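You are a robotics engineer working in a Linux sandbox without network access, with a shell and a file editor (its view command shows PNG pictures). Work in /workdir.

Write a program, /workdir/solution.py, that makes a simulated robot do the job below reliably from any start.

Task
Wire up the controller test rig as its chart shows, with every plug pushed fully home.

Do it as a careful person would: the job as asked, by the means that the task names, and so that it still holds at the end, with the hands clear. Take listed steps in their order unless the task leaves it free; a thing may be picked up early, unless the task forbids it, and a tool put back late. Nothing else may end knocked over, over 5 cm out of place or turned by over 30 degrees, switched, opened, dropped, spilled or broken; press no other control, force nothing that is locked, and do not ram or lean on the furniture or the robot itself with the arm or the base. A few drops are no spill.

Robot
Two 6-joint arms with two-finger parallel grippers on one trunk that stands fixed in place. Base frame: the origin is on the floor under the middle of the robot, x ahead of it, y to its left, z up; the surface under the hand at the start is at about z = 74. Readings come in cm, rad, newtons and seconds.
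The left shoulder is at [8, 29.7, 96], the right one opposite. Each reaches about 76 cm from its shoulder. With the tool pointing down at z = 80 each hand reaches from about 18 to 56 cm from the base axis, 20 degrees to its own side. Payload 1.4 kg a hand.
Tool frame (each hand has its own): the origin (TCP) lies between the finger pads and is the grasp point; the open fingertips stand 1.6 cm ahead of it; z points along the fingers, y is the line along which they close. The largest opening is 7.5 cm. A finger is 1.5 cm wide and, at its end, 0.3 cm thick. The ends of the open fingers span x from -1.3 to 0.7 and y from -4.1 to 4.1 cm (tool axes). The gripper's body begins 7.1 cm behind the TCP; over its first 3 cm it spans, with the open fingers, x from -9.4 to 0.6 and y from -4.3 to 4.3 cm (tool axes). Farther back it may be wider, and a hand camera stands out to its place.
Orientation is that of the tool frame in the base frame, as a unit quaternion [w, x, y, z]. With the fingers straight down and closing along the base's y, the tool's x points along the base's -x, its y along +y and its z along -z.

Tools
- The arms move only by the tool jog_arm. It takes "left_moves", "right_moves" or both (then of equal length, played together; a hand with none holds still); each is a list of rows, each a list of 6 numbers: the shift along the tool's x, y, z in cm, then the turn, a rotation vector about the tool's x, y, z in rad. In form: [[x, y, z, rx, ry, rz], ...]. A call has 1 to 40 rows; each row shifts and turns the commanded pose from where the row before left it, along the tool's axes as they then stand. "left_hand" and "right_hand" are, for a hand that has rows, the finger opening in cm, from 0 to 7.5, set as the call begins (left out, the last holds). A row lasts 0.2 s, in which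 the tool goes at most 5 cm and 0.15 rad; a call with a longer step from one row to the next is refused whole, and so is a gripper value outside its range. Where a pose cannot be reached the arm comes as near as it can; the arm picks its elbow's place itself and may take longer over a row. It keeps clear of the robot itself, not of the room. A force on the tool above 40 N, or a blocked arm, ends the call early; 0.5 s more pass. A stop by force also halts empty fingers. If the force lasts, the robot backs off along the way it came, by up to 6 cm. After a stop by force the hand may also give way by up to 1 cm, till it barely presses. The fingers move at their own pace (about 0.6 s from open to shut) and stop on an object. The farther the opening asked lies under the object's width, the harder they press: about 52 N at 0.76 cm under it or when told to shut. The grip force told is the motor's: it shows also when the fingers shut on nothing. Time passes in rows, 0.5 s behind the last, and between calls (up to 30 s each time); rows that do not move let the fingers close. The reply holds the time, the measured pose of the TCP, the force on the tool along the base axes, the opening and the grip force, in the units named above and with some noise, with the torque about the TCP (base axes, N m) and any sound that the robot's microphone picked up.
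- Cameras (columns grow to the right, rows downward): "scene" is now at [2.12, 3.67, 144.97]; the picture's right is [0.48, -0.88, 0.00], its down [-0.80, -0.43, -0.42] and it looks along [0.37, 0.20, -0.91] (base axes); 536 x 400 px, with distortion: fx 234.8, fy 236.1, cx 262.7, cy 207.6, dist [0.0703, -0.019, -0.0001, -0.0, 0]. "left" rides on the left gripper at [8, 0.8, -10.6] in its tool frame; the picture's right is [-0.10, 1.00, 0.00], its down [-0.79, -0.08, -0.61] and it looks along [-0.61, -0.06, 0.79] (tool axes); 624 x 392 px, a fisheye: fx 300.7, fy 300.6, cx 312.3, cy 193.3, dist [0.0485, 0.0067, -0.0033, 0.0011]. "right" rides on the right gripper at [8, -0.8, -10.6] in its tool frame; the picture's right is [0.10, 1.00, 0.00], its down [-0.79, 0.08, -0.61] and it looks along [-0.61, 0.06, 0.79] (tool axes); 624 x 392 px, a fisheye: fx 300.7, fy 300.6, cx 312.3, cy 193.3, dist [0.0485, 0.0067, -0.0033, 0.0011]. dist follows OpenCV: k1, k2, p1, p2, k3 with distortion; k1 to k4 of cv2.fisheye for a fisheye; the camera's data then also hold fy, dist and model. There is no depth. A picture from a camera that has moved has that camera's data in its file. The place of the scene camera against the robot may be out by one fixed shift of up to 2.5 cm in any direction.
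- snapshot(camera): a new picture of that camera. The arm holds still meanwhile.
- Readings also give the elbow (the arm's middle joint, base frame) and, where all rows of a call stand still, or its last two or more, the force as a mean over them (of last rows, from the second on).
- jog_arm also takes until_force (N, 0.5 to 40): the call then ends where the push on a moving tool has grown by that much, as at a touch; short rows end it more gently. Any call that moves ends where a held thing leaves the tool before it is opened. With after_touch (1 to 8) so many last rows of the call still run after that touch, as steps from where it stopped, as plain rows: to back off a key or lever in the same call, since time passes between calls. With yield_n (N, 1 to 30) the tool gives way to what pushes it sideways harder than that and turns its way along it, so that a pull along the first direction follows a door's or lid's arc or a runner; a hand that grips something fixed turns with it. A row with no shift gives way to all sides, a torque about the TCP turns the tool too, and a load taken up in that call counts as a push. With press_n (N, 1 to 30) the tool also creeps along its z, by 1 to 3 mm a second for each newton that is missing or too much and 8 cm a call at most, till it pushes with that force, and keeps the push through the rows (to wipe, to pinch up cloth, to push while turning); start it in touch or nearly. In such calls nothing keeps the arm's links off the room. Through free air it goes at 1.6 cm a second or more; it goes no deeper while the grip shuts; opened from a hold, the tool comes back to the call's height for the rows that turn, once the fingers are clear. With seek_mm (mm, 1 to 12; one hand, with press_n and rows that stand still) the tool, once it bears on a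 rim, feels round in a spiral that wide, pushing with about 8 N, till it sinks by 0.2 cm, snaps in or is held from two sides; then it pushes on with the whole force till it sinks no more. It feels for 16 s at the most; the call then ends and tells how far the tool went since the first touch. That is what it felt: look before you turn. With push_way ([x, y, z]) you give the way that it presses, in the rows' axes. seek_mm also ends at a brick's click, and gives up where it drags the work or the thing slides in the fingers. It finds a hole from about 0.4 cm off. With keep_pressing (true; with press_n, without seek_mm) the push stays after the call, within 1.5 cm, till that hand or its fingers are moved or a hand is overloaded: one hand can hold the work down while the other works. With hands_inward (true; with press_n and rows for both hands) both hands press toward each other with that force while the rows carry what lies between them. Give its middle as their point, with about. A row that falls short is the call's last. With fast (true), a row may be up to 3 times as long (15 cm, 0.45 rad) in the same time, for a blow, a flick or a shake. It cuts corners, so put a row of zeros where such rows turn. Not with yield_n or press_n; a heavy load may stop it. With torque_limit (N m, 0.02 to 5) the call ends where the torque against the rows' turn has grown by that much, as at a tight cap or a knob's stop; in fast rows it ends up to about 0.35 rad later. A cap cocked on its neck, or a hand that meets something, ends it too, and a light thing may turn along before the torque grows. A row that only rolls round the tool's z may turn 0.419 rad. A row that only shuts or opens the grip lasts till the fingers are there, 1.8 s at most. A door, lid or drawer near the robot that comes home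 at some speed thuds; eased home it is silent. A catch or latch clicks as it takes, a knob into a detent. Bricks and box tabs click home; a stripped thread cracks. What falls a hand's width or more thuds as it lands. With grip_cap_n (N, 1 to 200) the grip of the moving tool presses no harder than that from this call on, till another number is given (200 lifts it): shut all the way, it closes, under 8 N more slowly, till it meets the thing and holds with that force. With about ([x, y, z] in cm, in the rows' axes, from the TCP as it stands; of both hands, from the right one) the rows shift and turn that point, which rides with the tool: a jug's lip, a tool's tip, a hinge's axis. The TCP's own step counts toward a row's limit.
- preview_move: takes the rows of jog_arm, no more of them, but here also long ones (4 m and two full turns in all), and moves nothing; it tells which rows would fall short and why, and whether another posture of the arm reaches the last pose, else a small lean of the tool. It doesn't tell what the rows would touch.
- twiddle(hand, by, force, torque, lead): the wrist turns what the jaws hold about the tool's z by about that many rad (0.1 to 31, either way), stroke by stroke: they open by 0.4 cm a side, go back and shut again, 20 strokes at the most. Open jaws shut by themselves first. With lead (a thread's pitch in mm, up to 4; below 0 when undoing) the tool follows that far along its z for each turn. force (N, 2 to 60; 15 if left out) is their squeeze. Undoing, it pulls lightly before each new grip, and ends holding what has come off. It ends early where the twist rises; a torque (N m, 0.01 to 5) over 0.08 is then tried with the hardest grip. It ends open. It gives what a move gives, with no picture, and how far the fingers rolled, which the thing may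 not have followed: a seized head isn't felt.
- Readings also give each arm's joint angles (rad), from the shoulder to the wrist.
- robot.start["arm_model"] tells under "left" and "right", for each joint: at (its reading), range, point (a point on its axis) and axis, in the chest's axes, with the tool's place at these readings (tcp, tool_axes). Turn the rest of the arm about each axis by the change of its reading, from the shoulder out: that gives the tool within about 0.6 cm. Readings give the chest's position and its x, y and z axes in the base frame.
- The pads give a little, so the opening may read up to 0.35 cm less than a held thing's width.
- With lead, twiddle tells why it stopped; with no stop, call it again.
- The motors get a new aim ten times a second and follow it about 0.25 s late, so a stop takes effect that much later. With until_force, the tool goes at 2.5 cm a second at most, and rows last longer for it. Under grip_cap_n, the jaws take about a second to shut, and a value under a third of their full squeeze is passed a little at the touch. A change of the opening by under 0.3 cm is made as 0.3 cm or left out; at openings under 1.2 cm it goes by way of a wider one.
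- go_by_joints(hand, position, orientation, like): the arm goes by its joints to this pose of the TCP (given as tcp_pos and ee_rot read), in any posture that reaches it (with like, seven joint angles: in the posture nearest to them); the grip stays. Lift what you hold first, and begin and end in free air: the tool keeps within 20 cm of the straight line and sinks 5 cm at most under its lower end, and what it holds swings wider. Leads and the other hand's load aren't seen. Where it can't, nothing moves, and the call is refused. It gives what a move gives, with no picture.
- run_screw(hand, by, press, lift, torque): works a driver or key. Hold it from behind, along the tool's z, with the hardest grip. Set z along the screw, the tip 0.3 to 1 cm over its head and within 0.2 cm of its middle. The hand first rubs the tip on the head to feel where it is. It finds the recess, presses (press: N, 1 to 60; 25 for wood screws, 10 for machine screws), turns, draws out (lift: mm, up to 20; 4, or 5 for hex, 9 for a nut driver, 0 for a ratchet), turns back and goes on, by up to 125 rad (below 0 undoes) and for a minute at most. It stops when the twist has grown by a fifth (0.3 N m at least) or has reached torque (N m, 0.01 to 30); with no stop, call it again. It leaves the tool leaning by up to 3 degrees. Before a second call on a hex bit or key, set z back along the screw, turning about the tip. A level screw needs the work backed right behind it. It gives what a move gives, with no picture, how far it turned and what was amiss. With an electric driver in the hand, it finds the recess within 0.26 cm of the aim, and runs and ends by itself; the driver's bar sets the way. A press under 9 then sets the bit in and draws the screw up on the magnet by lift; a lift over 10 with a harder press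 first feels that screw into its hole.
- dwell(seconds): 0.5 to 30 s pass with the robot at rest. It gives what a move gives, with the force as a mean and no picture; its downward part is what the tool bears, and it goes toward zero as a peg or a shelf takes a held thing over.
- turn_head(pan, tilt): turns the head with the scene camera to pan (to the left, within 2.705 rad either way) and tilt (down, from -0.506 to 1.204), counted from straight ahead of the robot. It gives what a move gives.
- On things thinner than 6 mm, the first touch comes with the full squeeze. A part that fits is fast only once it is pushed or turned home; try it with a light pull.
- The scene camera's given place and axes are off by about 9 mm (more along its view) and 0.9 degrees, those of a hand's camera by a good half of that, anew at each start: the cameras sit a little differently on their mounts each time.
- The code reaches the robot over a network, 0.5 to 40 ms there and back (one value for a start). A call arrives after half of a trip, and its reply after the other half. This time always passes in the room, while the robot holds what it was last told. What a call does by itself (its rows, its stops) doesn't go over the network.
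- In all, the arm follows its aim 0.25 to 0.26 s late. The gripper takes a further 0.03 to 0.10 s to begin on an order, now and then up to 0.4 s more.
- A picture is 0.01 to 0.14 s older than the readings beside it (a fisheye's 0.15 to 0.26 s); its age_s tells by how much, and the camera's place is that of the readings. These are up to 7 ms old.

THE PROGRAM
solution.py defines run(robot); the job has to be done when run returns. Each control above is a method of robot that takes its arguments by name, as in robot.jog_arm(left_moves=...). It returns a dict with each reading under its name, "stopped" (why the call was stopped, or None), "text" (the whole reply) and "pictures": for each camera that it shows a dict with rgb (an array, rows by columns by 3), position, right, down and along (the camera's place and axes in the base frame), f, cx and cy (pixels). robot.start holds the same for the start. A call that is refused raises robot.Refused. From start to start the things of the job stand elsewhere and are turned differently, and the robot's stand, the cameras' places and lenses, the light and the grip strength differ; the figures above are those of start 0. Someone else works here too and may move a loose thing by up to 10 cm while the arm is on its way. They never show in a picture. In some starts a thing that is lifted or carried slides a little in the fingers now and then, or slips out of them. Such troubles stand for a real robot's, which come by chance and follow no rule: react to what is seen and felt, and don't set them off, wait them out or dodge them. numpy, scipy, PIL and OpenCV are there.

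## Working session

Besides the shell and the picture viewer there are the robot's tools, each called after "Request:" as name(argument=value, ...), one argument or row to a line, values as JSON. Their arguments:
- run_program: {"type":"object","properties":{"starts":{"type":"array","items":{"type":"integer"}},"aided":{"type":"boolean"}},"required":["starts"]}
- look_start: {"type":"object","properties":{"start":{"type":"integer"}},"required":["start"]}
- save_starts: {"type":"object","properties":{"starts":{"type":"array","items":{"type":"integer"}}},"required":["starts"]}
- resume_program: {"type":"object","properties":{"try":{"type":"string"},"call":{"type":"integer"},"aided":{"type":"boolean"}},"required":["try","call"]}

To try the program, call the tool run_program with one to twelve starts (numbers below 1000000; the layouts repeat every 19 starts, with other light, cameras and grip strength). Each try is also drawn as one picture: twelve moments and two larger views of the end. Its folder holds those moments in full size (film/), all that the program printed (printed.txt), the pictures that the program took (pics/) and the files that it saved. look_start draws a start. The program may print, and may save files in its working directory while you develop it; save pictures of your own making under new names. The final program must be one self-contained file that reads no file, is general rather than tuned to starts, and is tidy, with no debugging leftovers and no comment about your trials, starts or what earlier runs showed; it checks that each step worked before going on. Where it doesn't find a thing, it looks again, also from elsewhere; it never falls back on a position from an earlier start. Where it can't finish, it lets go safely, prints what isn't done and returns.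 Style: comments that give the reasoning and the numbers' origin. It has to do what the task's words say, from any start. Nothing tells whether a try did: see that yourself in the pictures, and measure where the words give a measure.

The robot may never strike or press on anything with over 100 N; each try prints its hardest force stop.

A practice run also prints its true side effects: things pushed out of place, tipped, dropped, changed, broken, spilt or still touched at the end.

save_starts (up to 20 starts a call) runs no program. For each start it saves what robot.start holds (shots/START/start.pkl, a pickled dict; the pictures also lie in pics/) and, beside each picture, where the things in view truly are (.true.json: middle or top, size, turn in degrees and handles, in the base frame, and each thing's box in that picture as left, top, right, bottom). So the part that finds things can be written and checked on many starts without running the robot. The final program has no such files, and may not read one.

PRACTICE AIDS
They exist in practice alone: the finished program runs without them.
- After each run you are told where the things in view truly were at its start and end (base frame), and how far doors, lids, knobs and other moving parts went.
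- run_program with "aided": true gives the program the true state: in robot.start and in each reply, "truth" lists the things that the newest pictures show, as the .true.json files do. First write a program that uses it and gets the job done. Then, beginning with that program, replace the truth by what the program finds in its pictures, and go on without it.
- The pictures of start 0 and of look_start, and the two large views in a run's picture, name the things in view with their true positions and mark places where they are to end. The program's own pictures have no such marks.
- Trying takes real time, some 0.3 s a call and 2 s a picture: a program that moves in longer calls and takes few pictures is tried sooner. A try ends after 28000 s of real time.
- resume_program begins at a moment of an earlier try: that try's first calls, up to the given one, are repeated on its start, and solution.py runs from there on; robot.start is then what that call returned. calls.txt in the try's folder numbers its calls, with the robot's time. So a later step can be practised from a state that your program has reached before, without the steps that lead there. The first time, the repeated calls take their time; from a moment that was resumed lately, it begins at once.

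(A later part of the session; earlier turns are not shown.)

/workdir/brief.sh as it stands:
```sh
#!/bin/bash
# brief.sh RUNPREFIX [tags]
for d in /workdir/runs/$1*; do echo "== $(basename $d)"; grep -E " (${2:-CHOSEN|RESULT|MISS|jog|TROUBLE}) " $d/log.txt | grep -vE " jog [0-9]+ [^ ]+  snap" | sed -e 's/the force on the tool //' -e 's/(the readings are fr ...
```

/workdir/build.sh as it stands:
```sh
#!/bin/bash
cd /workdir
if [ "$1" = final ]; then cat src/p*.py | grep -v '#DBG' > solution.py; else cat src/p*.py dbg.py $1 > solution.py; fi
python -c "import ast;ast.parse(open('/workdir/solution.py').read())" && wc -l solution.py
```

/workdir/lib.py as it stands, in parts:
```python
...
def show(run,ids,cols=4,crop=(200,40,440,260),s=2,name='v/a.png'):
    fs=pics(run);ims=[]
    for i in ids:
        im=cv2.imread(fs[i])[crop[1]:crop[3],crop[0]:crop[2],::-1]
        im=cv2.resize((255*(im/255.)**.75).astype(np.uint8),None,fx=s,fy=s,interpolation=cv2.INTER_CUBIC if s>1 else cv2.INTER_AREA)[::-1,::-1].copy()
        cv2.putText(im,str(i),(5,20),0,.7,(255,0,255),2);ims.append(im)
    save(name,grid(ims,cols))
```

View /workdir/v/a.png

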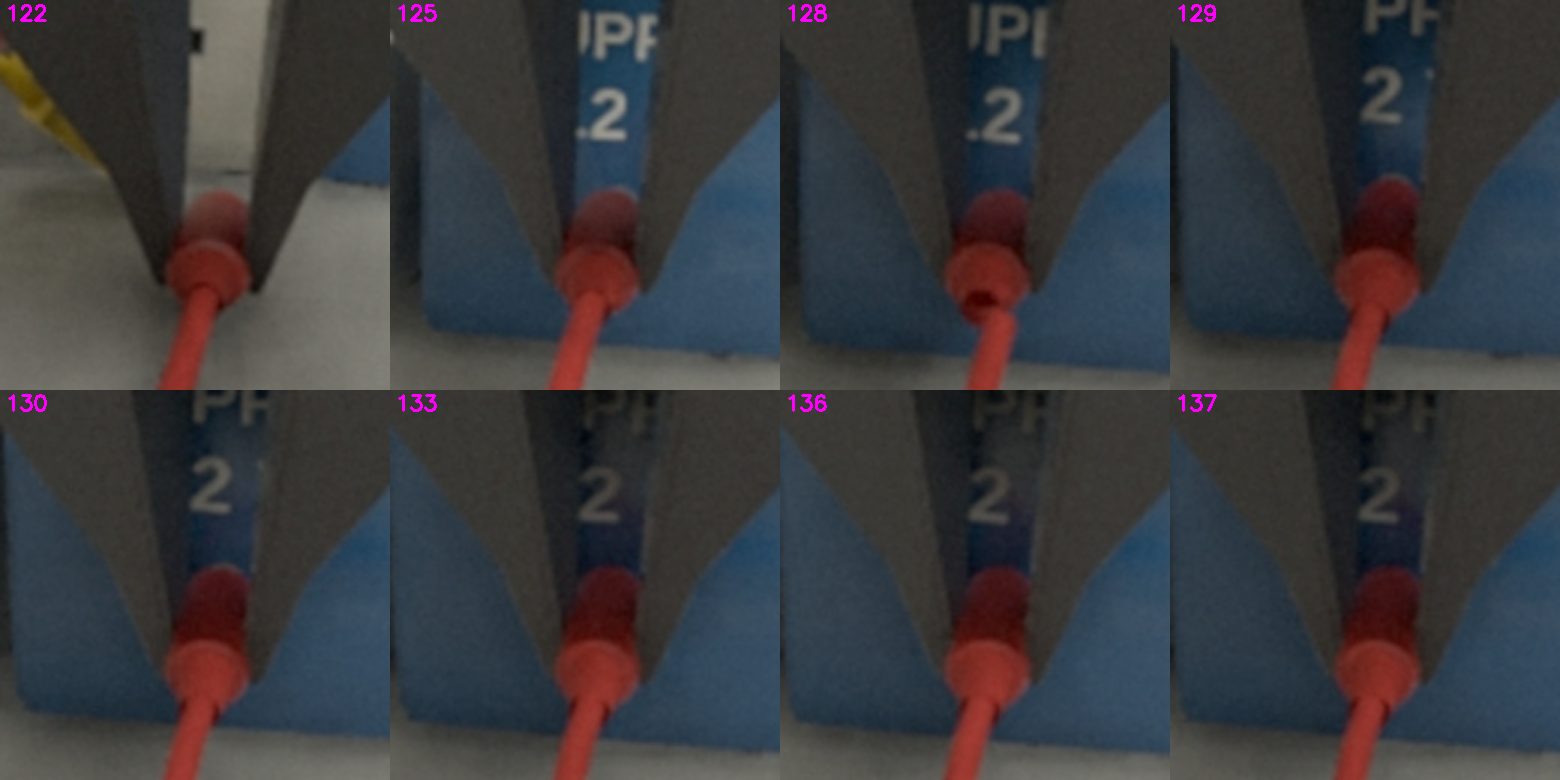

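```bash
cd /workdir && cat >> lib.py <<'EOF'
def log(*a): pass
def draw_top(*a): pass
EOF
OMP_NUM_THREADS=1 python t7.py
```

```text
0 t9 AUDIO>(-8,21), DATA, PAD 2:2+0, IN, VIDEO, 12 V:0+3, POWER, AUDIO, HEADSET
1 t3 12 V>(-5,-14), POWER, PAD 2, DATA:3+0, AUDIO, HEADSET, VIDEO, 12 V, IN
2 t8 12 V>(-5,-15), POWER, PAD 2, AUDIO, DATA:0+4, HEADSET, VIDEO, 12 V, IN
3 t6 DATA, AUDIO, HEADSET, PAD 2, VIDEO:6+10, POWER, 12 V, IN
4 t5 HEADSET, AUDIO, DATA:4+0, PAD 2, POWER, 12 V, VIDEO:0+2, IN
5 t7 VIDEO>(-5,-12), IN, 12 V, AUDIO:5+0, HEADSET, POWER, DATA:0+3, PAD 2, VIDEO
6 t4 HEADSET, DATA, AUDIO:0+4, PAD 2, POWER, VIDEO, 12 V, IN
7 t9 DATA>(-5,6), AUDIO, HEADSET, IN, PAD 2:4+0, DATA:3+0, POWER, 12 V, VIDEO:0+2
8 t5 AUDIO, DATA, PAD 2, VIDEO:4+0, HEADSET, POWER, 12 V, IN
9 t7 PAD 2, DATA, AUDIO:0+3, HEADSET:0+2, POWER, VIDEO:3+1, 12 V, IN
10 t7 VIDEO, DATA:8+0, HEADSET, AUDIO, IN, 12 V:4+1, POWER:0+2, PAD 2
11 t3 DATA:9+2, HEADSET, AUDIO, PAD 2, POWER, 12 V, VIDEO, IN
12 t7 DATA>(-8,17), VIDEO>(-11,-21):6+1, AUDIO:1+3, HEADSET, DATA, PAD 2, POWER, 12 V, VIDEO, IN
13 t6 AUDIO, IN, VIDEO, 12 V:0+2, DATA, HEADSET, POWER, PAD 2:0+2
14 t7 PAD 2:0+2, VIDEO, 12 V, POWER, DATA, AUDIO:0+4, HEADSET, IN
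15 t3 VIDEO>(-5,-11), 12 V, POWER, PAD 2, DATA, AUDIO, HEADSET, IN, VIDEO
16 t3 AUDIO>(-5,10), DATA, HEADSET, AUDIO, PAD 2, POWER, 12 V, IN, VIDEO
17 t4 HEADSET, AUDIO>(-5,10), 12 V, PAD 2, DATA, AUDIO, POWER, IN, VIDEO
18 t0 DATA:2+0, HEADSET, AUDIO, PAD 2, POWER, VIDEO, 12 V, IN
```

View /workdir/v/a.png

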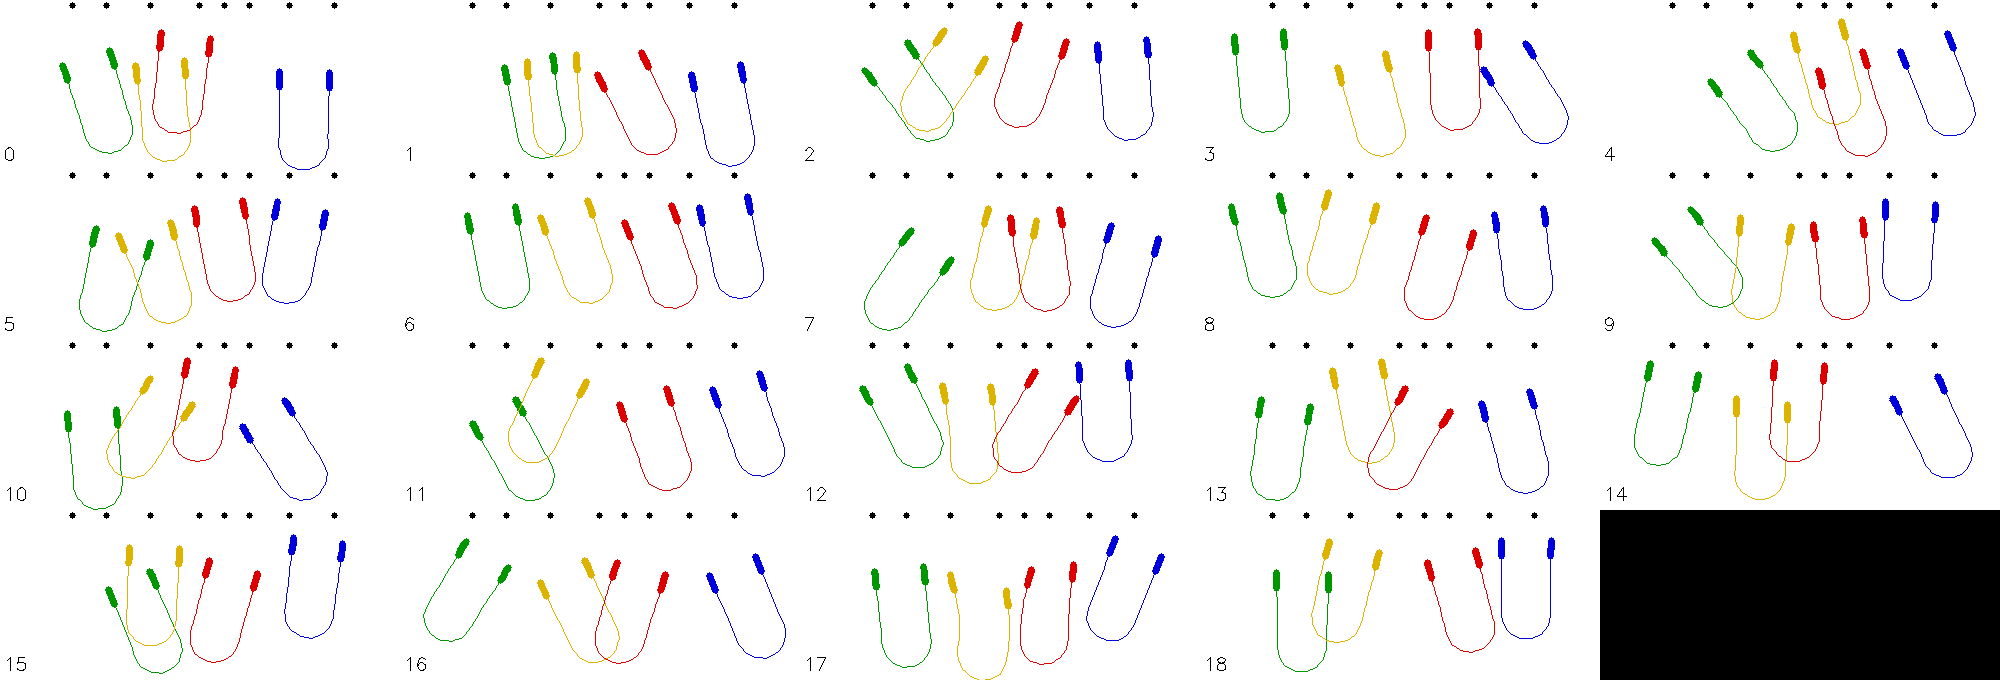

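```bash
cd /workdir && ./build.sh
```

```text
1610 solution.py
```

Request:
run_program(
  starts=[19,24,26,35,29,30],
)

```text
start 19: the program ran to its end; ended at 825 s after 563 calls; force stops 0; side effects: none; picture: runs/021_start19/film.png
truly, at the start (base frame, cm): green lead middle [26.4, 31.9, 74.2]; green audio plug middle [35.7, 39.6, 74.5], turned -73.0 degrees; green audio plug middle [38.4, 30.9, 74.5], turned -73.0 degrees; yellow lead middle [25.4, 20.8, 74.3]; yellow slim data plug middle [35.7, 26.3, 74.5], turned -83.0 degrees; yellow wide data plug middle [36.6, 17.3, 74.5], turned -87.0 degrees; red lead middle [30.4, 18.5, 74.2]; red barrel plug middle [41.8, 21.7, 74.6], turned -97.0 degrees; red barrel plug middle [40.6, 12.6, 74.6], turned -96.0 degrees; blue lead middle [23.6, -4.8, 74.2]; blue video plug middle [34.5, -0.3, 74.6], turned -91.0 degrees; blue video plug middle [34.4, -9.5, 74.6], turned -91.0 degrees; door lever middle [8.9, 52.2, 102.1], turned to -0.0 degrees (shut 0.0, open 40.0); stick module carton middle [37.0, -28.6, 75.0], turned -90.0 degrees; battery carton middle [46.0, -28.6, 74.9], turned -90.0 degrees; spares box left side middle [29.0, -37.2, 74.1], turned to 0.0 degrees (shut 90.0, open 0.0)
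truly, at the end (base frame, cm): green lead middle [36.4, 30.9, 75.6]; green audio plug middle [47.1, 38.0, 77.2], turned -90.0 degrees; green audio plug middle [47.1, 23.7, 77.2], turned -89.0 degrees; yellow lead middle [37.8, 20.3, 76.2]; yellow slim data plug middle [46.7, 31.7, 77.2], turned -90.0 degrees; yellow wide data plug middle [46.8, 14.5, 77.2], turned -89.0 degrees; red lead middle [36.6, 5.4, 75.6]; red barrel plug middle [46.9, 9.9, 77.2], turned -90.0 degrees; red barrel plug middle [46.9, -2.1, 77.2], turned -90.0 degrees; blue lead middle [36.5, -2.7, 75.4]; blue video plug middle [46.8, 5.2, 77.2], turned -89.0 degrees; blue video plug middle [46.8, -10.5, 77.2], turned -91.0 degrees; stick module carton middle [37.0, -28.6, 75.0], turned -90.0 degrees; battery carton middle [46.0, -28.6, 74.9], turned -90.0 degrees; door lever middle [8.9, 52.2, 102.1], turned to -0.0 degrees (shut 0.0, open 40.0); spares box left back ear middle [37.3, -37.2, 74.1], turned to 0.0 degrees (shut 90.0, open 0.0)
truly, parts that move: door lever turns from 0 (shut) to 40 (open) degrees: -0 at the start, -0 to -0 on the way, -0 at the end; spares box left side turns from 90 (shut) to 0 (open) degrees: 0 at the start, 0 to 0 on the way, 0 at the end; spares box left back ear turns from 90 (shut) to 0 (open) degrees: 0 at the start, 0 to 0 on the way, 0 at the end; spares box left lid wing turns from 90 (shut) to 0 (open) degrees: 0 at the start, 0 to 0 on the way, 0 at the end
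green lead: the plug is no longer where it was seen
green lead: the plug is no longer where it was seen
green lead: with this grip the hand would meet the rig
All plugs are home.

start 24: the program ran to its end; ended at 693 s after 459 calls; force stops 0; side effects: none; picture: runs/021_start24/film.png
truly, at the start (base frame, cm): green lead middle [25.0, 31.9, 74.2]; green audio plug middle [36.9, 33.9, 74.5], turned -104.0 degrees; green audio plug middle [34.4, 23.8, 74.5], turned -107.0 degrees; yellow lead middle [26.7, 20.9, 74.3]; yellow slim data plug middle [35.7, 29.3, 74.5], turned -66.0 degrees; yellow wide data plug middle [38.2, 19.7, 74.5], turned -74.0 degrees; red lead middle [30.7, 9.1, 74.2]; red barrel plug middle [40.7, 15.4, 74.6], turned -80.0 degrees; red barrel plug middle [42.2, 6.4, 74.6], turned -80.0 degrees; blue lead middle [30.3, -2.0, 74.2]; blue video plug middle [41.9, 0.3, 74.6], turned -102.0 degrees; blue video plug middle [40.0, -8.7, 74.6], turned -102.0 degrees; spares box left side middle [29.0, -37.2, 74.1], turned to 0.0 degrees (shut 90.0, open 0.0); spares box left back ear middle [37.3, -37.2, 74.1], turned to 0.0 degrees (shut 90.0, open 0.0); stick module carton middle [37.0, -28.6, 75.0], turned -90.0 degrees; spares box left front ear middle [20.5, -37.2, 74.1], turned to -0.0 degrees (shut 90.0, open 0.0)
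truly, at the end (base frame, cm): green lead middle [36.4, 30.7, 75.6]; green audio plug middle [47.1, 38.0, 77.2], turned -90.0 degrees; green audio plug middle [47.1, 23.7, 77.2], turned -90.0 degrees; yellow lead middle [36.6, 23.1, 75.7]; yellow slim data plug middle [46.7, 31.7, 77.2], turned -89.0 degrees; yellow wide data plug middle [46.8, 14.5, 77.2], turned -89.0 degrees; red lead middle [36.2, 3.7, 75.6]; red barrel plug middle [46.9, 9.9, 77.2], turned -89.0 degrees; red barrel plug middle [46.9, -2.1, 77.2], turned -89.0 degrees; blue lead middle [36.5, -2.7, 75.5]; blue video plug middle [46.8, 5.2, 77.2], turned -89.0 degrees; blue video plug middle [46.8, -10.5, 77.2], turned -90.0 degrees; stick module carton middle [37.0, -28.6, 75.0], turned -90.0 degrees; battery carton middle [46.0, -28.6, 74.9], turned -90.0 degrees; door lever middle [8.9, 52.2, 102.1], turned to -0.0 degrees (shut 0.0, open 40.0); spares box left back ear middle [37.3, -37.2, 74.1], turned to 0.0 degrees (shut 90.0, open 0.0)
truly, parts that move: spares box left side turns from 90 (shut) to 0 (open) degrees: 0 at the start, 0 to 0 on the way, 0 at the end; spares box left back ear turns from 90 (shut) to 0 (open) degrees: 0 at the start, 0 to 0 on the way, 0 at the end; spares box left front ear turns from 90 (shut) to 0 (open) degrees: -0 at the start, -0 to -0 on the way, -0 at the end; door lever turns from 0 (shut) to 40 (open) degrees: -0 at the start, -0 to -0 on the way, -0 at the end; spares box left lid wing turns from 90 (shut) to 0 (open) degrees: 0 at the start, 0 to 0 on the way, 0 at the end
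All plugs are home.

start 26: the program ran to its end; ended at 674 s after 454 calls; force stops 0; side effects: none; picture: runs/021_start26/film.png
truly, at the start (base frame, cm): green lead middle [24.9, 29.1, 74.2]; green audio plug middle [36.7, 26.4, 74.5], turned -125.0 degrees; green audio plug middle [31.4, 18.9, 74.5], turned -125.0 degrees; yellow lead middle [29.1, 10.0, 74.3]; yellow slim data plug middle [40.7, 11.8, 74.5], turned -104.0 degrees; yellow wide data plug middle [38.4, 2.8, 74.5], turned -103.0 degrees; red lead middle [29.0, 1.1, 74.2]; red barrel plug middle [39.0, 7.4, 74.6], turned -83.0 degrees; red barrel plug middle [40.5, -1.7, 74.6], turned -81.0 degrees; blue lead middle [25.9, -12.3, 74.2]; blue video plug middle [37.6, -10.9, 74.6], turned -106.0 degrees; blue video plug middle [35.1, -19.7, 74.6], turned -106.0 degrees; spares box left side middle [29.0, -42.2, 74.1], turned to 0.0 degrees (shut 90.0, open 0.0); spares box left back ear middle [37.3, -42.2, 74.1], turned to 0.0 degrees (shut 90.0, open 0.0); spares box left front ear middle [20.5, -42.2, 74.1], turned to -0.0 degrees (shut 90.0, open 0.0); stick module carton middle [37.0, -33.6, 75.0], turned -90.0 degrees
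truly, at the end (base frame, cm): green lead middle [36.4, 25.7, 75.6]; green audio plug middle [47.1, 33.0, 77.2], turned -89.0 degrees; green audio plug middle [47.1, 18.7, 77.2], turned -90.0 degrees; yellow lead middle [36.6, 18.1, 75.7]; yellow slim data plug middle [46.7, 26.7, 77.2], turned -90.0 degrees; yellow wide data plug middle [46.8, 9.5, 77.2], turned -90.0 degrees; red lead middle [36.2, -1.1, 75.6]; red barrel plug middle [46.9, 4.9, 77.2], turned -90.0 degrees; red barrel plug middle [46.9, -7.1, 77.2], turned -90.0 degrees; blue lead middle [36.4, -7.4, 75.7]; blue video plug middle [46.8, 0.3, 77.2], turned -91.0 degrees; blue video plug middle [46.7, -15.5, 77.2], turned -91.0 degrees; stick module carton middle [37.0, -33.6, 75.0], turned -90.0 degrees; battery carton middle [46.0, -33.6, 74.9], turned -90.0 degrees; door lever middle [8.9, 47.2, 102.1], turned to -0.0 degrees (shut 0.0, open 40.0); spares box left back ear middle [37.3, -42.2, 74.1], turned to 0.0 degrees (shut 90.0, open 0.0)
truly, parts that move: spares box left side turns from 90 (shut) to 0 (open) degrees: 0 at the start, 0 to 0 on the way, 0 at the end; spares box left back ear turns from 90 (shut) to 0 (open) degrees: 0 at the start, 0 to 0 on the way, 0 at the end; spares box left front ear turns from 90 (shut) to 0 (open) degrees: -0 at the start, -0 to -0 on the way, -0 at the end; door lever turns from 0 (shut) to 40 (open) degrees: -0 at the start, -0 to -0 on the way, -0 at the end; spares box left lid wing turns from 90 (shut) to 0 (open) degrees: 0 at the start, 0 to 0 on the way, 0 at the end
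All plugs are home.

start 35: the program ran to its end; ended at 680 s after 450 calls; force stops 0; side effects: none; picture: runs/021_start35/film.png
truly, at the start (base frame, cm): green lead middle [30.3, 41.5, 74.2]; green audio plug middle [42.2, 39.6, 74.5], turned -122.0 degrees; green audio plug middle [37.3, 31.7, 74.5], turned -122.0 degrees; yellow lead middle [26.7, 16.5, 74.3]; yellow slim data plug middle [34.5, 25.2, 74.5], turned -65.0 degrees; yellow wide data plug middle [38.5, 16.9, 74.5], turned -64.0 degrees; red lead middle [26.6, 10.3, 74.3]; red barrel plug middle [38.2, 11.5, 74.6], turned -109.0 degrees; red barrel plug middle [35.8, 2.6, 74.6], turned -107.0 degrees; blue lead middle [27.5, -14.5, 74.2]; blue video plug middle [35.7, -6.1, 74.6], turned -67.0 degrees; blue video plug middle [39.3, -14.6, 74.6], turned -67.0 degrees; door lever middle [8.9, 52.2, 102.1], turned to -0.0 degrees (shut 0.0, open 40.0); stick module carton middle [37.0, -28.6, 75.0], turned -90.0 degrees; battery carton middle [46.0, -28.6, 74.9], turned -90.0 degrees; spares box left side middle [29.0, -37.2, 74.1], turned to 0.0 degrees (shut 90.0, open 0.0)
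truly, at the end (base frame, cm): green lead middle [36.4, 30.9, 75.6]; green audio plug middle [47.1, 38.0, 77.2], turned -90.0 degrees; green audio plug middle [47.1, 23.7, 77.2], turned -90.0 degrees; yellow lead middle [36.6, 23.1, 75.6]; yellow slim data plug middle [46.7, 31.7, 77.2], turned -89.0 degrees; yellow wide data plug middle [46.8, 14.5, 77.2], turned -90.0 degrees; red lead middle [36.2, 3.9, 75.5]; red barrel plug middle [46.9, 9.9, 77.2], turned -90.0 degrees; red barrel plug middle [46.9, -2.1, 77.2], turned -90.0 degrees; blue lead middle [36.4, -2.5, 75.6]; blue video plug middle [46.8, 5.3, 77.2], turned -90.0 degrees; blue video plug middle [46.8, -10.5, 77.1], turned -91.0 degrees; stick module carton middle [37.0, -28.6, 75.0], turned -90.0 degrees; battery carton middle [46.0, -28.6, 74.9], turned -90.0 degrees; door lever middle [8.9, 52.2, 102.1], turned to -0.0 degrees (shut 0.0, open 40.0); spares box left back ear middle [37.3, -37.2, 74.1], turned to 0.0 degrees (shut 90.0, open 0.0)
truly, parts that move: door lever turns from 0 (shut) to 40 (open) degrees: -0 at the start, -0 to -0 on the way, -0 at the end; spares box left side turns from 90 (shut) to 0 (open) degrees: 0 at the start, 0 to 0 on the way, 0 at the end; spares box left back ear turns from 90 (shut) to 0 (open) degrees: 0 at the start, 0 to 0 on the way, 0 at the end; spares box left lid wing turns from 90 (shut) to 0 (open) degrees: 0 at the start, 0 to 0 on the way, 0 at the end
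All plugs are home.

start 29: the program ran to its end; ended at 874 s after 559 calls; force stops 0; side effects: none; picture: runs/021_start29/film.png
truly, at the start (base frame, cm): green lead middle [23.5, 33.4, 74.2]; green audio plug middle [34.2, 39.0, 74.5], turned -85.0 degrees; green audio plug middle [35.0, 29.9, 74.5], turned -85.0 degrees; yellow lead middle [28.9, 24.7, 74.5]; yellow slim data plug middle [40.8, 24.0, 74.5], turned -123.0 degrees; yellow wide data plug middle [35.9, 16.3, 74.5], turned -123.0 degrees; red lead middle [32.5, 14.6, 74.2]; red barrel plug middle [44.1, 17.0, 74.6], turned -101.0 degrees; red barrel plug middle [42.3, 8.0, 74.6], turned -101.0 degrees; blue lead middle [25.2, -3.5, 74.2]; blue video plug middle [31.9, 6.2, 74.6], turned -58.0 degrees; blue video plug middle [36.8, -1.6, 74.6], turned -58.0 degrees; door lever middle [8.9, 52.2, 102.1], turned to -0.0 degrees (shut 0.0, open 40.0); stick module carton middle [37.0, -28.6, 75.0], turned -90.0 degrees; battery carton middle [46.0, -28.6, 74.9], turned -90.0 degrees; spares box left side middle [29.0, -37.2, 74.1], turned to 0.0 degrees (shut 90.0, open 0.0)
truly, at the end (base frame, cm): green lead middle [36.4, 30.8, 75.6]; green audio plug middle [47.1, 38.0, 77.2], turned -90.0 degrees; green audio plug middle [47.1, 23.7, 77.2], turned -90.0 degrees; yellow lead middle [36.8, 22.0, 75.7]; yellow slim data plug middle [46.7, 31.6, 77.2], turned -88.0 degrees; yellow wide data plug middle [46.8, 14.5, 77.2], turned -92.0 degrees; red lead middle [36.2, 3.7, 75.6]; red barrel plug middle [46.9, 9.9, 77.2], turned -90.0 degrees; red barrel plug middle [46.9, -2.1, 77.2], turned -90.0 degrees; blue lead middle [36.5, -2.7, 75.5]; blue video plug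 middle [46.8, 5.2, 77.2], turned -89.0 degrees; blue video plug middle [46.8, -10.5, 77.2], turned -90.0 degrees; stick module carton middle [37.0, -28.6, 75.0], turned -90.0 degrees; battery carton middle [46.0, -28.6, 74.9], turned -90.0 degrees; door lever middle [8.9, 52.2, 102.1], turned to -0.0 degrees (shut 0.0, open 40.0); spares box left back ear middle [37.3, -37.2, 74.1], turned to 0.0 degrees (shut 90.0, open 0.0)
truly, parts that move: door lever turns from 0 (shut) to 40 (open) degrees: -0 at the start, -0 to -0 on the way, -0 at the end; spares box left side turns from 90 (shut) to 0 (open) degrees: 0 at the start, 0 to 0 on the way, 0 at the end; spares box left back ear turns from 90 (shut) to 0 (open) degrees: 0 at the start, 0 to 0 on the way, 0 at the end; spares box left lid wing turns from 90 (shut) to 0 (open) degrees: 0 at the start, 0 to 0 on the way, 0 at the end
yellow lead: the plug did not go home in DATA
All plugs are home.

start 30: the program ran to its end; ended at 637 s after 421 calls; force stops 0; side effects: none; picture: runs/021_start30/film.png
truly, at the start (base frame, cm): green lead middle [24.9, 28.3, 74.2]; green audio plug middle [32.4, 37.7, 74.5], turned -61.0 degrees; green audio plug middle [36.9, 29.7, 74.5], turned -61.0 degrees; yellow lead middle [32.4, 25.9, 74.7]; yellow slim data plug middle [44.0, 25.7, 74.5], turned -115.0 degrees; yellow wide data plug middle [40.2, 17.3, 74.5], turned -115.0 degrees; red lead middle [27.1, 2.7, 74.2]; red barrel plug middle [35.9, 10.6, 74.6], turned -71.0 degrees; red barrel plug middle [38.9, 1.9, 74.6], turned -71.0 degrees; blue lead middle [29.9, -14.6, 74.2]; blue video plug middle [38.6, -6.7, 74.6], turned -71.0 degrees; blue video plug middle [41.6, -15.3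, 74.6], turned -71.0 degrees; stick module carton middle [37.0, -28.6, 75.0], turned -90.0 degrees; battery carton middle [46.0, -28.6, 74.9], turned -90.0 degrees; spares box left side middle [29.0, -37.2, 74.1], turned to 0.0 degrees (shut 90.0, open 0.0)
truly, at the end (base frame, cm): green lead middle [36.4, 30.9, 75.6]; green audio plug middle [47.1, 38.0, 77.2], turned -90.0 degrees; green audio plug middle [47.1, 23.7, 77.2], turned -90.0 degrees; yellow lead middle [36.7, 22.9, 75.8]; yellow slim data plug middle [46.7, 31.7, 77.2], turned -89.0 degrees; yellow wide data plug middle [46.7, 14.5, 77.1], turned -89.0 degrees; red lead middle [36.2, 3.9, 75.6]; red barrel plug middle [46.9, 9.9, 77.2], turned -90.0 degrees; red barrel plug middle [46.9, -2.1, 77.2], turned -90.0 degrees; blue lead middle [36.5, -2.5, 75.6]; blue video plug middle [46.8, 5.3, 77.2], turned -89.0 degrees; blue video plug middle [46.8, -10.5, 77.2], turned -91.0 degrees; stick module carton middle [37.0, -28.6, 75.0], turned -90.0 degrees; battery carton middle [46.0, -28.6, 74.9], turned -90.0 degrees; door lever middle [8.9, 52.2, 102.1], turned to -0.0 degrees (shut 0.0, open 40.0); spares box left back ear middle [37.3, -37.2, 74.1], turned to 0.0 degrees (shut 90.0, open 0.0)
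truly, parts that move: spares box left side turns from 90 (shut) to 0 (open) degrees: 0 at the start, 0 to 0 on the way, 0 at the end; spares box left back ear turns from 90 (shut) to 0 (open) degrees: 0 at the start, 0 to 0 on the way, 0 at the end; spares box left lid wing turns from 90 (shut) to 0 (open) degrees: 0 at the start, 0 to 0 on the way, 0 at the end; door lever turns from 0 (shut) to 40 (open) degrees: -0 at the start, -0 to -0 on the way, -0 at the end
green lead: with this grip the hand would meet the rig
All plugs are home.
```

```bash
cd /workdir && W=120 ./brief.sh 021_start19 "CHOSEN|MISS|jog|TROUBLE"; W=120 ./brief.sh 021_start29 "CHOSEN|RESULT|MISS|jog|TROUBLE"; W=120 ./brief.sh 021_start30 "CHOSEN|MISS|jog|TROUBLE"
```

```text
== 021_start19
28 l #8 CHOSEN audio HEADSET cost 8.9 room 3.00 False shed 0.0 40 1.9 0 False 
91 l #25 CHOSEN audio AUDIO cost 8.4 room 3.00 False shed 0.0 22 1.9 0 False [ -5.    12.   -29.04]
139 r #39 CHOSEN video IN cost 5.1 room 3.00 False shed 0.0 40 1.9 0 False 
218 l #61 CHOSEN slim DATA cost 4.1 room 1.32 False shed 0.0 40 1.9 0 False 
275 l #77 CHOSEN wide PAD 2 cost 3.8 room 3.00 False shed 0.0 40 1.9 0 False 
340 l #96 CHOSEN video VIDEO cost 4.4 room 3.00 False shed 0.0 40 1.9 0 False 
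414 l #117 CHOSEN barrel 12 V cost 2.5 room 0.99 False shed 0.0 40 1.9 0 False 
487 l #137 CHOSEN barrel POWER cost 0.7 room 3.00 False shed 0.0 40 1.9 0 False 
551 l #155 CHOSEN audio AUDIO cost 7.9 room 1.81 False shed 0.0 22 0.7 0 False [ -5.     9.6  -35.69]
585 l #166 CHOSEN audio AUDIO cost 0.0 room 2.81 False shed 0.0 40 1.9 0 False 
604 l #170 TROUBLE the plug is no longer where it was seen
620 l #174 CHOSEN audio AUDIO cost 5.0 room 2.71 False shed 0.0 40 1.9 0 False 
638 l #178 TROUBLE the plug is no longer where it was seen
654 l #182 CHOSEN audio AUDIO cost 10.0 room 2.41 False shed 0.0 40 1.9 0 False 
700 l #196 TROUBLE with this grip the hand would meet the rig
721 l #202 CHOSEN audio AUDIO cost 13.2 room 3.00 False shed 0.0 22 1.9 0 False [ -5.     6.35 -40.03]
755 l #213 CHOSEN audio AUDIO cost 0.0 room 3.00 False shed 0.0 40 1.9 0 False 
== 021_start29
29 l #8 CHOSEN video VIDEO cost 11.7 room 3.00 False shed 0.0 40 1.9 0 False 
96 l #26 RESULT VIDEO snap 19 [-0.03 -0.05  0.01] [-2.7 -1.8 -1. ]
107 r #28 CHOSEN video IN cost 11.6 room 3.00 False shed 0.0 40 1.9 0 False 
169 r #47 RESULT IN snap 22 [-0.04 -0.    0.02] [-1.2  0.1 -3.1]
178 l #49 CHOSEN barrel 12 V cost 10.9 room 1.61 False shed 0.0 40 1.9 0 False 
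232 l #65 RESULT 12 V snap 19 [0.09 0.01 0.05] [-3.   0.9 -0.2]
240 l #67 CHOSEN barrel POWER cost 13.4 room 3.00 False shed 0.0 40 1.9 0 False 
301 l #84 RESULT POWER snap 22 [0.02 0.01 0.02] [-0.5  0.3 -4.4]
309 l #86 CHOSEN slim DATA cost 5.6 room 3.00 False shed 0.0 22 1.9 0 False [ -5.     2.99 -37.84]
344 l #97 CHOSEN audio HEADSET cost 0.0 room 3.00 False shed 0.0 40 1.9 0 False 
404 l #113 RESULT HEADSET snap 19 [ 0.09 -0.08  0.02] [-3.4  0.1  0.7]
411 l #115 CHOSEN wide PAD 2 cost 0.0 room 3.00 False shed 0.0 40 1.9 0 False 
478 l #133 RESULT PAD 2 snap 22 [-0.09 -0.07 -0.  ] [-1.8  0.3 -3.4]
485 l #135 CHOSEN audio AUDIO cost 0.0 room 3.00 False shed 0.0 40 1.9 0 False 
544 l #151 RESULT AUDIO snap 22 [-0.07 -0.02  0.04] [-4.6  1.5 -0.5]
552 l #153 CHOSEN slim DATA cost 0.0 room 2.43 False shed 0.0 40 1.9 0 False 
605 l #167 RESULT DATA  12 [-0.64  0.1  -0.02] [-1.1  0.5 -0.6]
636 l #175 RESULT DATA  12 [-0.57 -0.05  0.01] [-0.1  0.7  0. ]
664 l #182 RESULT DATA  12 [-0.58 -0.05  0.04] [ 0.8  0.3 -4. ]
694 l #190 RESULT DATA  12 [-0.62  0.09 -0.12] [-4.5  0.   0.5]
694 l #190 TROUBLE the plug did not go home in DATA
715 l #196 CHOSEN slim DATA cost 0.0 room 3.00 False shed 0.0 40 1.9 0 False 
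764 l #210 RESULT DATA  12 [-0.52 -0.02 -0.  ] [-1.1 -0.2  2.5]
791 l #217 RESULT DATA  12 [-0.61 -0.06 -0.02] [-0.7 -0.5 -0.2]
820 l #225 RESULT DATA  12 [-0.82  0.    0.07] [-0.5 -1.1 -1.1]
857 l #235 RESULT DATA snap 16 [-0.08 -0.13 -0.04] [-3.  -1.3 -1.3]
== 021_start30
29 l #8 CHOSEN slim DATA cost 4.7 room 3.00 False shed 0.0 40 1.9 0 False 
96 l #26 CHOSEN barrel POWER cost 0.0 room 3.00 False shed 0.0 40 1.9 0 False 
161 l #44 CHOSEN audio HEADSET cost 0.0 room 1.93 False shed 0.0 40 1.9 0 False 
187 l #51 TROUBLE with this grip the hand would meet the rig
199 l #53 MISS [-24.93  -4.13   1.27  -0.71  -3.73  -5.28] [-2.8  -5.46  2.34 -0.24 -4.36 -4.79] [-14.29  15.87  20.09] 
208 l #57 CHOSEN audio HEADSET cost 0.0 room 2.67 False shed 0.0 40 1.9 0 False 
272 l #75 CHOSEN audio AUDIO cost 0.0 room 1.91 False shed 0.0 40 1.9 0 False 
335 l #92 CHOSEN wide PAD 2 cost 0.0 room 3.00 False shed 0.0 40 1.9 0 False 
410 l #113 CHOSEN barrel 12 V cost 0.1 room 3.00 False shed 0.0 40 1.9 0 False 
480 l #133 CHOSEN video VIDEO cost 0.1 room 3.00 False shed 0.0 40 1.9 0 False 
558 r #154 CHOSEN video IN cost 0.0 room 3.00 False shed 0.0 40 1.9 0 False 
```

```bash
cd /workdir && awk '$1>=585 && $1<=700' runs/021_start19/log.txt | grep -vE " check " | cut -c1-130 | head -48; echo; awk '$1>=590 && $1<=637' runs/021_start29/log.txt | cut -c1-130; echo;  awk '$1>=161 && $1<=200' runs/021_start30/log.txt | cut -c1-130
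```

```text
585 l #166 SURVEY 0 [12, 15] audio(-5.0,9.7,-34)
585 l #166 order AUDIO:0.0+0.0+0.0
585 l #166 CHOSEN audio AUDIO cost 0.0 room 2.81 False shed 0.0 40 1.9 0 False 
596 l #167 confirm 13 0.78 [ 0.57 -0.24  0.02  0.05  0.08 -0.3 ]
596 l #167 refit 13 0.78 [ 0.12  0.07  0.33  0.26  0.39 -0.41]
599 l #168 refit 12 0.66 [-0.01  0.01 -0.11  0.2   0.29 -0.23]
599 l #168 hover 1.7 [0.22 0.14 0.14]
603 l #169 refit 11 0.55 [ 0.   -0.07  0.41 -0.06 -0.07 -0.18]
603 l #169 hover 0.8 [-0.03  0.01 -0.13]
604 l #170 refit 9 0.37 [-0.87 -0.62 -3.92  0.89  1.32 -2.15]
604 l #170 TROUBLE the plug is no longer where it was seen
620 l #174 SURVEY 1 [12, 14, 16, 13] audio(-5.1,9.7,-34)
620 l #174 order AUDIO:0.0+0.0+0.0
620 l #174 CHOSEN audio AUDIO cost 5.0 room 2.71 False shed 0.0 40 1.9 0 False 
629 l #175 confirm 13 0.77 [ 0.72 -0.54  0.    0.04  0.07  0.06]
629 l #175 refit 13 0.77 [ 0.05 -0.07  0.44  0.16  0.24 -0.04]
633 l #176 refit 12 0.62 [ 0.07  0.09  0.01  0.17  0.26 -0.71]
633 l #176 hover 1.7 [ 0.07  0.23 -0.02]
637 l #177 refit 11 0.56 [ 0.19  0.29 -0.11  0.02  0.02  0.5 ]
637 l #177 hover 0.8 [0.19 0.11 0.12]
638 l #178 refit 9 0.38 [-0.43 -0.27 -2.28  0.46  0.71 -1.21]
638 l #178 TROUBLE the plug is no longer where it was seen
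654 l #182 SURVEY 1 [13, 14, 16, 12] audio(-5.0,9.7,-34)
654 l #182 order AUDIO:0.0+0.0+0.0
654 l #182 CHOSEN audio AUDIO cost 10.0 room 2.41 False shed 0.0 40 1.9 0 False 
662 l #183 confirm 13 0.79 [ 0.18 -0.32  0.01  0.08  0.12 -0.4 ]
662 l #183 refit 13 0.8 [-0.07 -0.15  0.16  0.29  0.44 -0.43]
666 l #184 refit 12 0.64 [0.34 0.47 0.16 0.07 0.08 0.51]
666 l #184 hover 1.7 [-0.13  0.19 -0.11]
670 l #185 refit 11 0.55 [-0.44 -0.63 -0.15 -0.4  -0.56 -2.05]
670 l #185 hover 0.8 [-0.08  0.09  0.07]
671 l #186 refit 10 0.47 [-0.01  0.23 -1.71  1.02  1.41  1.29]
671 l #186 down [-0.21  0.01  0.25] [-2.9  1.1  8.2]
673 l #187 refit 10 0.66 [ 0.01  0.01  0.01  0.83  1.21 -0.1 ]
673 l #187 down [-0.26  0.05  0.21] [-7.1  2.5 17.5]
675 l #187 gap 0.93 1.05
675 l #188 watch 9 0.37 sh [-4.97  9.83 -3.01] rot [  1.89   7.45 -33.96] c [-1.96 -0.01 -0.33]
675 l #188 held [-1.96 -0.01 -0.33]
677 l #189 watch 10 0.77 sh [-4.93  9.77  0.15] rot [ -0.26  -0.27 -34.15] c [-2.05  0.   -0.44]
679 l #190 watch 13 0.71 sh [-4.07  8.82  0.22] rot [-0.15  0.12 -1.69] c [-2.06  0.01 -0.42]
683 l #191 watch 12 0.71 sh [-2.71  9.18  0.04] rot [-0.16 -1.24  0.63] c [-2.06  0.02 -0.39]
683 l #191 snag 0.0
686 l #192 watch 12 0.72 sh [-2.12  9.31 -0.16] rot [0.04 1.05 0.04] c [-2.06  0.01 -0.42]
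690 l #193 watch 12 0.66 sh [-2.08  9.31 -0.17] rot [0.1  0.12 0.02] c [-2.06  0.02 -0.43]
694 l #194 watch 11 0.71 sh [-1.63  9.11  0.14] rot [-0.26 -1.2  -0.39] c [-2.06  0.01 -0.42]
697 l #195 watch 10 0.73 sh [-1.26  9.1   0.08] rot [ 0.11 -0.07 -0.18] c [-2.06  0.01 -0.4 ]
700 l #196 watch 9 0.81 sh [-0.99  9.16 -0.09] rot [-0.04 -4.81 -0.23] c [-2.12  0.01 -0.41]
700 l #196 push 2.5  [ 0.5  -0.05  0.04] trim [ 0.    0.15 -0.12] [ 0.2 -1.1 -2.9] None

592 l #164 watch 8 0.5 sh [-0.6  17.18 -0.01] rot [ 0.24  0.72 -0.28] c [-2.04  0.01 -0.43]
592 l #164 push 2.5  [ 0.1  -0.02 -0.02] trim [0.   0.06 0.01] [ 0.2 -1.6 -2.3] None
596 l #165 watch 8 0.47 sh [-0.64 17.34  0.03] rot [ 0.09 -0.04 -0.2 ] c [-2.04  0.01 -0.44]
596 l #165 push 3  [0.06 0.13 0.03] trim [0.   0.03 0.03] [-3.7 -0.4  0.9] None
599 l #166 watch 8 0.58 sh [-0.64 17.32 -0.03] rot [ 0.74 -0.14  0.24] c [-2.05  0.01 -0.44]
599 l #166 push 7  [ 0.06  0.12 -0.02] trim [ 0.   -0.2  -0.05] [-8.6 -0.2  0.8] None
603 l #167 watch 8 0.61 sh [-0.64 17.3  -0.02] rot [0.73 0.12 0.19] c [-2.05  0.01 -0.43]
603 l #167 push 12  [ 0.06  0.1  -0.02] trim [ 0.   -0.18  0.04] [-10.4  -0.1  -2.6] None
605 l #167 RESULT DATA  12 [-0.64  0.1  -0.02] [-1.1  0.5 -0.6]
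609 l #168 watch 9 0.73 sh [-1.78 17.24  0.13] rot [ 0.06 -0.37 -0.19] c [-2.05  0.01 -0.44]
609 l #168 snag 0.0
612 l #169 watch 8 0.68 sh [-1.   17.16  0.27] rot [ 0.05 -0.15  0.02] c [-2.04  0.01 -0.44]
616 l #170 watch 8 0.72 sh [-1.15 17.25  0.05] rot [ 0.03  0.01 -0.09] c [-2.04  0.01 -0.43]
619 l #171 watch 8 0.55 sh [-0.64 17.28  0.05] rot [0.18 0.14 0.08] c [-2.04  0.01 -0.43]
623 l #172 watch 8 0.5 sh [-0.63 17.26 -0.13] rot [1.01 0.12 0.27] c [-2.04  0.01 -0.43]
623 l #172 push 2.5  [ 0.07  0.07 -0.14] trim [ 0.   -0.13 -0.07] [-1.   0.7 -0.7] None
626 l #173 watch 8 0.59 sh [-0.72 17.13  0.03] rot [ 0.36 -0.    0.27] c [-2.05  0.02 -0.43]
626 l #173 push 3  [-0.02 -0.06  0.03] trim [ 0.  -0.1  0.2] [-2.3 -0.3 -4.3] None
630 l #174 watch 8 0.57 sh [-0.59 17.17 -0.01] rot [-0.    0.49 -0.11] c [-2.04  0.01 -0.43]
630 l #174 push 7  [ 0.11 -0.04 -0.01] trim [ 0.    0.1  -0.04] [-6.1 -0.6  0.7] None
634 l #175 watch 8 0.52 sh [-0.57 17.15  0.01] rot [-0.12 -0.39 -0.26] c [-2.05  0.01 -0.43]
634 l #175 push 12  [ 0.13 -0.06  0.01] trim [0.   0.05 0.02] [-9.2 -0.9 -2.3] None
636 l #175 RESULT DATA  12 [-0.57 -0.05  0.01] [-0.1  0.7  0. ]

161 l #43 look 2 [ 0.77 -2.57 -1.7  -0.4   0.09  0.25] [3.64 0.71]
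161 l #44 SURVEY 0 [17] barrel(-6.9,-13.3,-7) wide(-6.7,2.4,-25) audio(-10.3,15.6,+30) video(-8.2,-20.9,+18) audio(-14.8,23.6,+31)
161 l #44 order HEADSET:0.0+0.0+0.0 AUDIO:0.4+1.5+2.6 PAD 2:4.0+0.0+8.7g 12 V:0.0+0.0+0.0 VIDEO:0.3+0.0+1.6 IN:0.0+0.0+0.0
161 l #44 CHOSEN audio HEADSET cost 0.0 room 1.93 False shed 0.0 40 1.9 0 False 
170 l #45 confirm 7 1.0 [-0.44 -0.94 -0.   -0.09  0.17 -1.48]
170 l #45 refit 7 1.0 [ 0.16 -0.51 -0.54  0.01 -0.02 -1.53]
174 l #46 refit 6 0.99 [-0.03  0.22  0.68 -0.34  0.58 -0.44]
174 l #46 hover 1.7 [ 0.56  0.03 -0.03]
177 l #47 refit 6 1.0 [-0.04 -0.02 -0.33 -0.32  0.6   0.13]
177 l #47 hover 1.7 [ 0.16  0.08 -0.07]
181 l #48 refit 5 0.97 [-0.04 -0.01 -0.33  0.58 -1.07 -0.02]
181 l #48 hover 0.8 [ 0.12 -0.11  0.12]
182 l #49 refit 5 0.89 [-0.04 -0.   -0.37  0.18 -0.31  0.15]
182 l #49 down [-0.22  0.1   0.08] [-6.1 -1.2 13.5]
185 l #49 gap 0.94 1.05
185 l #50 watch 5 0.64 sh [-14.82  23.6   -2.7 ] rot [ 1.02  0.43 31.32] c [-1.93  0.   -0.49]
185 l #50 held [-1.93  0.   -0.49]
187 l #51 watch 7 0.75 sh [-10.63  23.92  -0.01] rot [ 2.83 -5.47 31.73] c [-2.01  0.   -0.44]
187 l #51 TROUBLE with this grip the hand would meet the rig
199 l #53 MISS [-24.93  -4.13   1.27  -0.71  -3.73  -5.28] [-2.8  -5.46  2.34 -0.24 -4.36 -4.79] [-14.29  15.87  20.09] [-0.01  0.
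```

```bash
cd /workdir && python -c "
from lib import *
show('021_start19',[168,169,170,187,190,196],cols=6,crop=(235,100,405,270),s=1.8,name='v/1.png')
show('021_start29',[160,163,164,167,175,235],cols=6,crop=(235,100,405,270),s=1.8,name='v/2.png')
show('021_start30',[45,47,48,49,50,51],cols=6,crop=(235,100,405,270),s=1.8,name='v/3.png')
cv2.imwrite('v/a.png',np.vstack([cv2.imread('v/%d.png'%k) for k in (1,2,3)]))"
```

```text
(no output)
```

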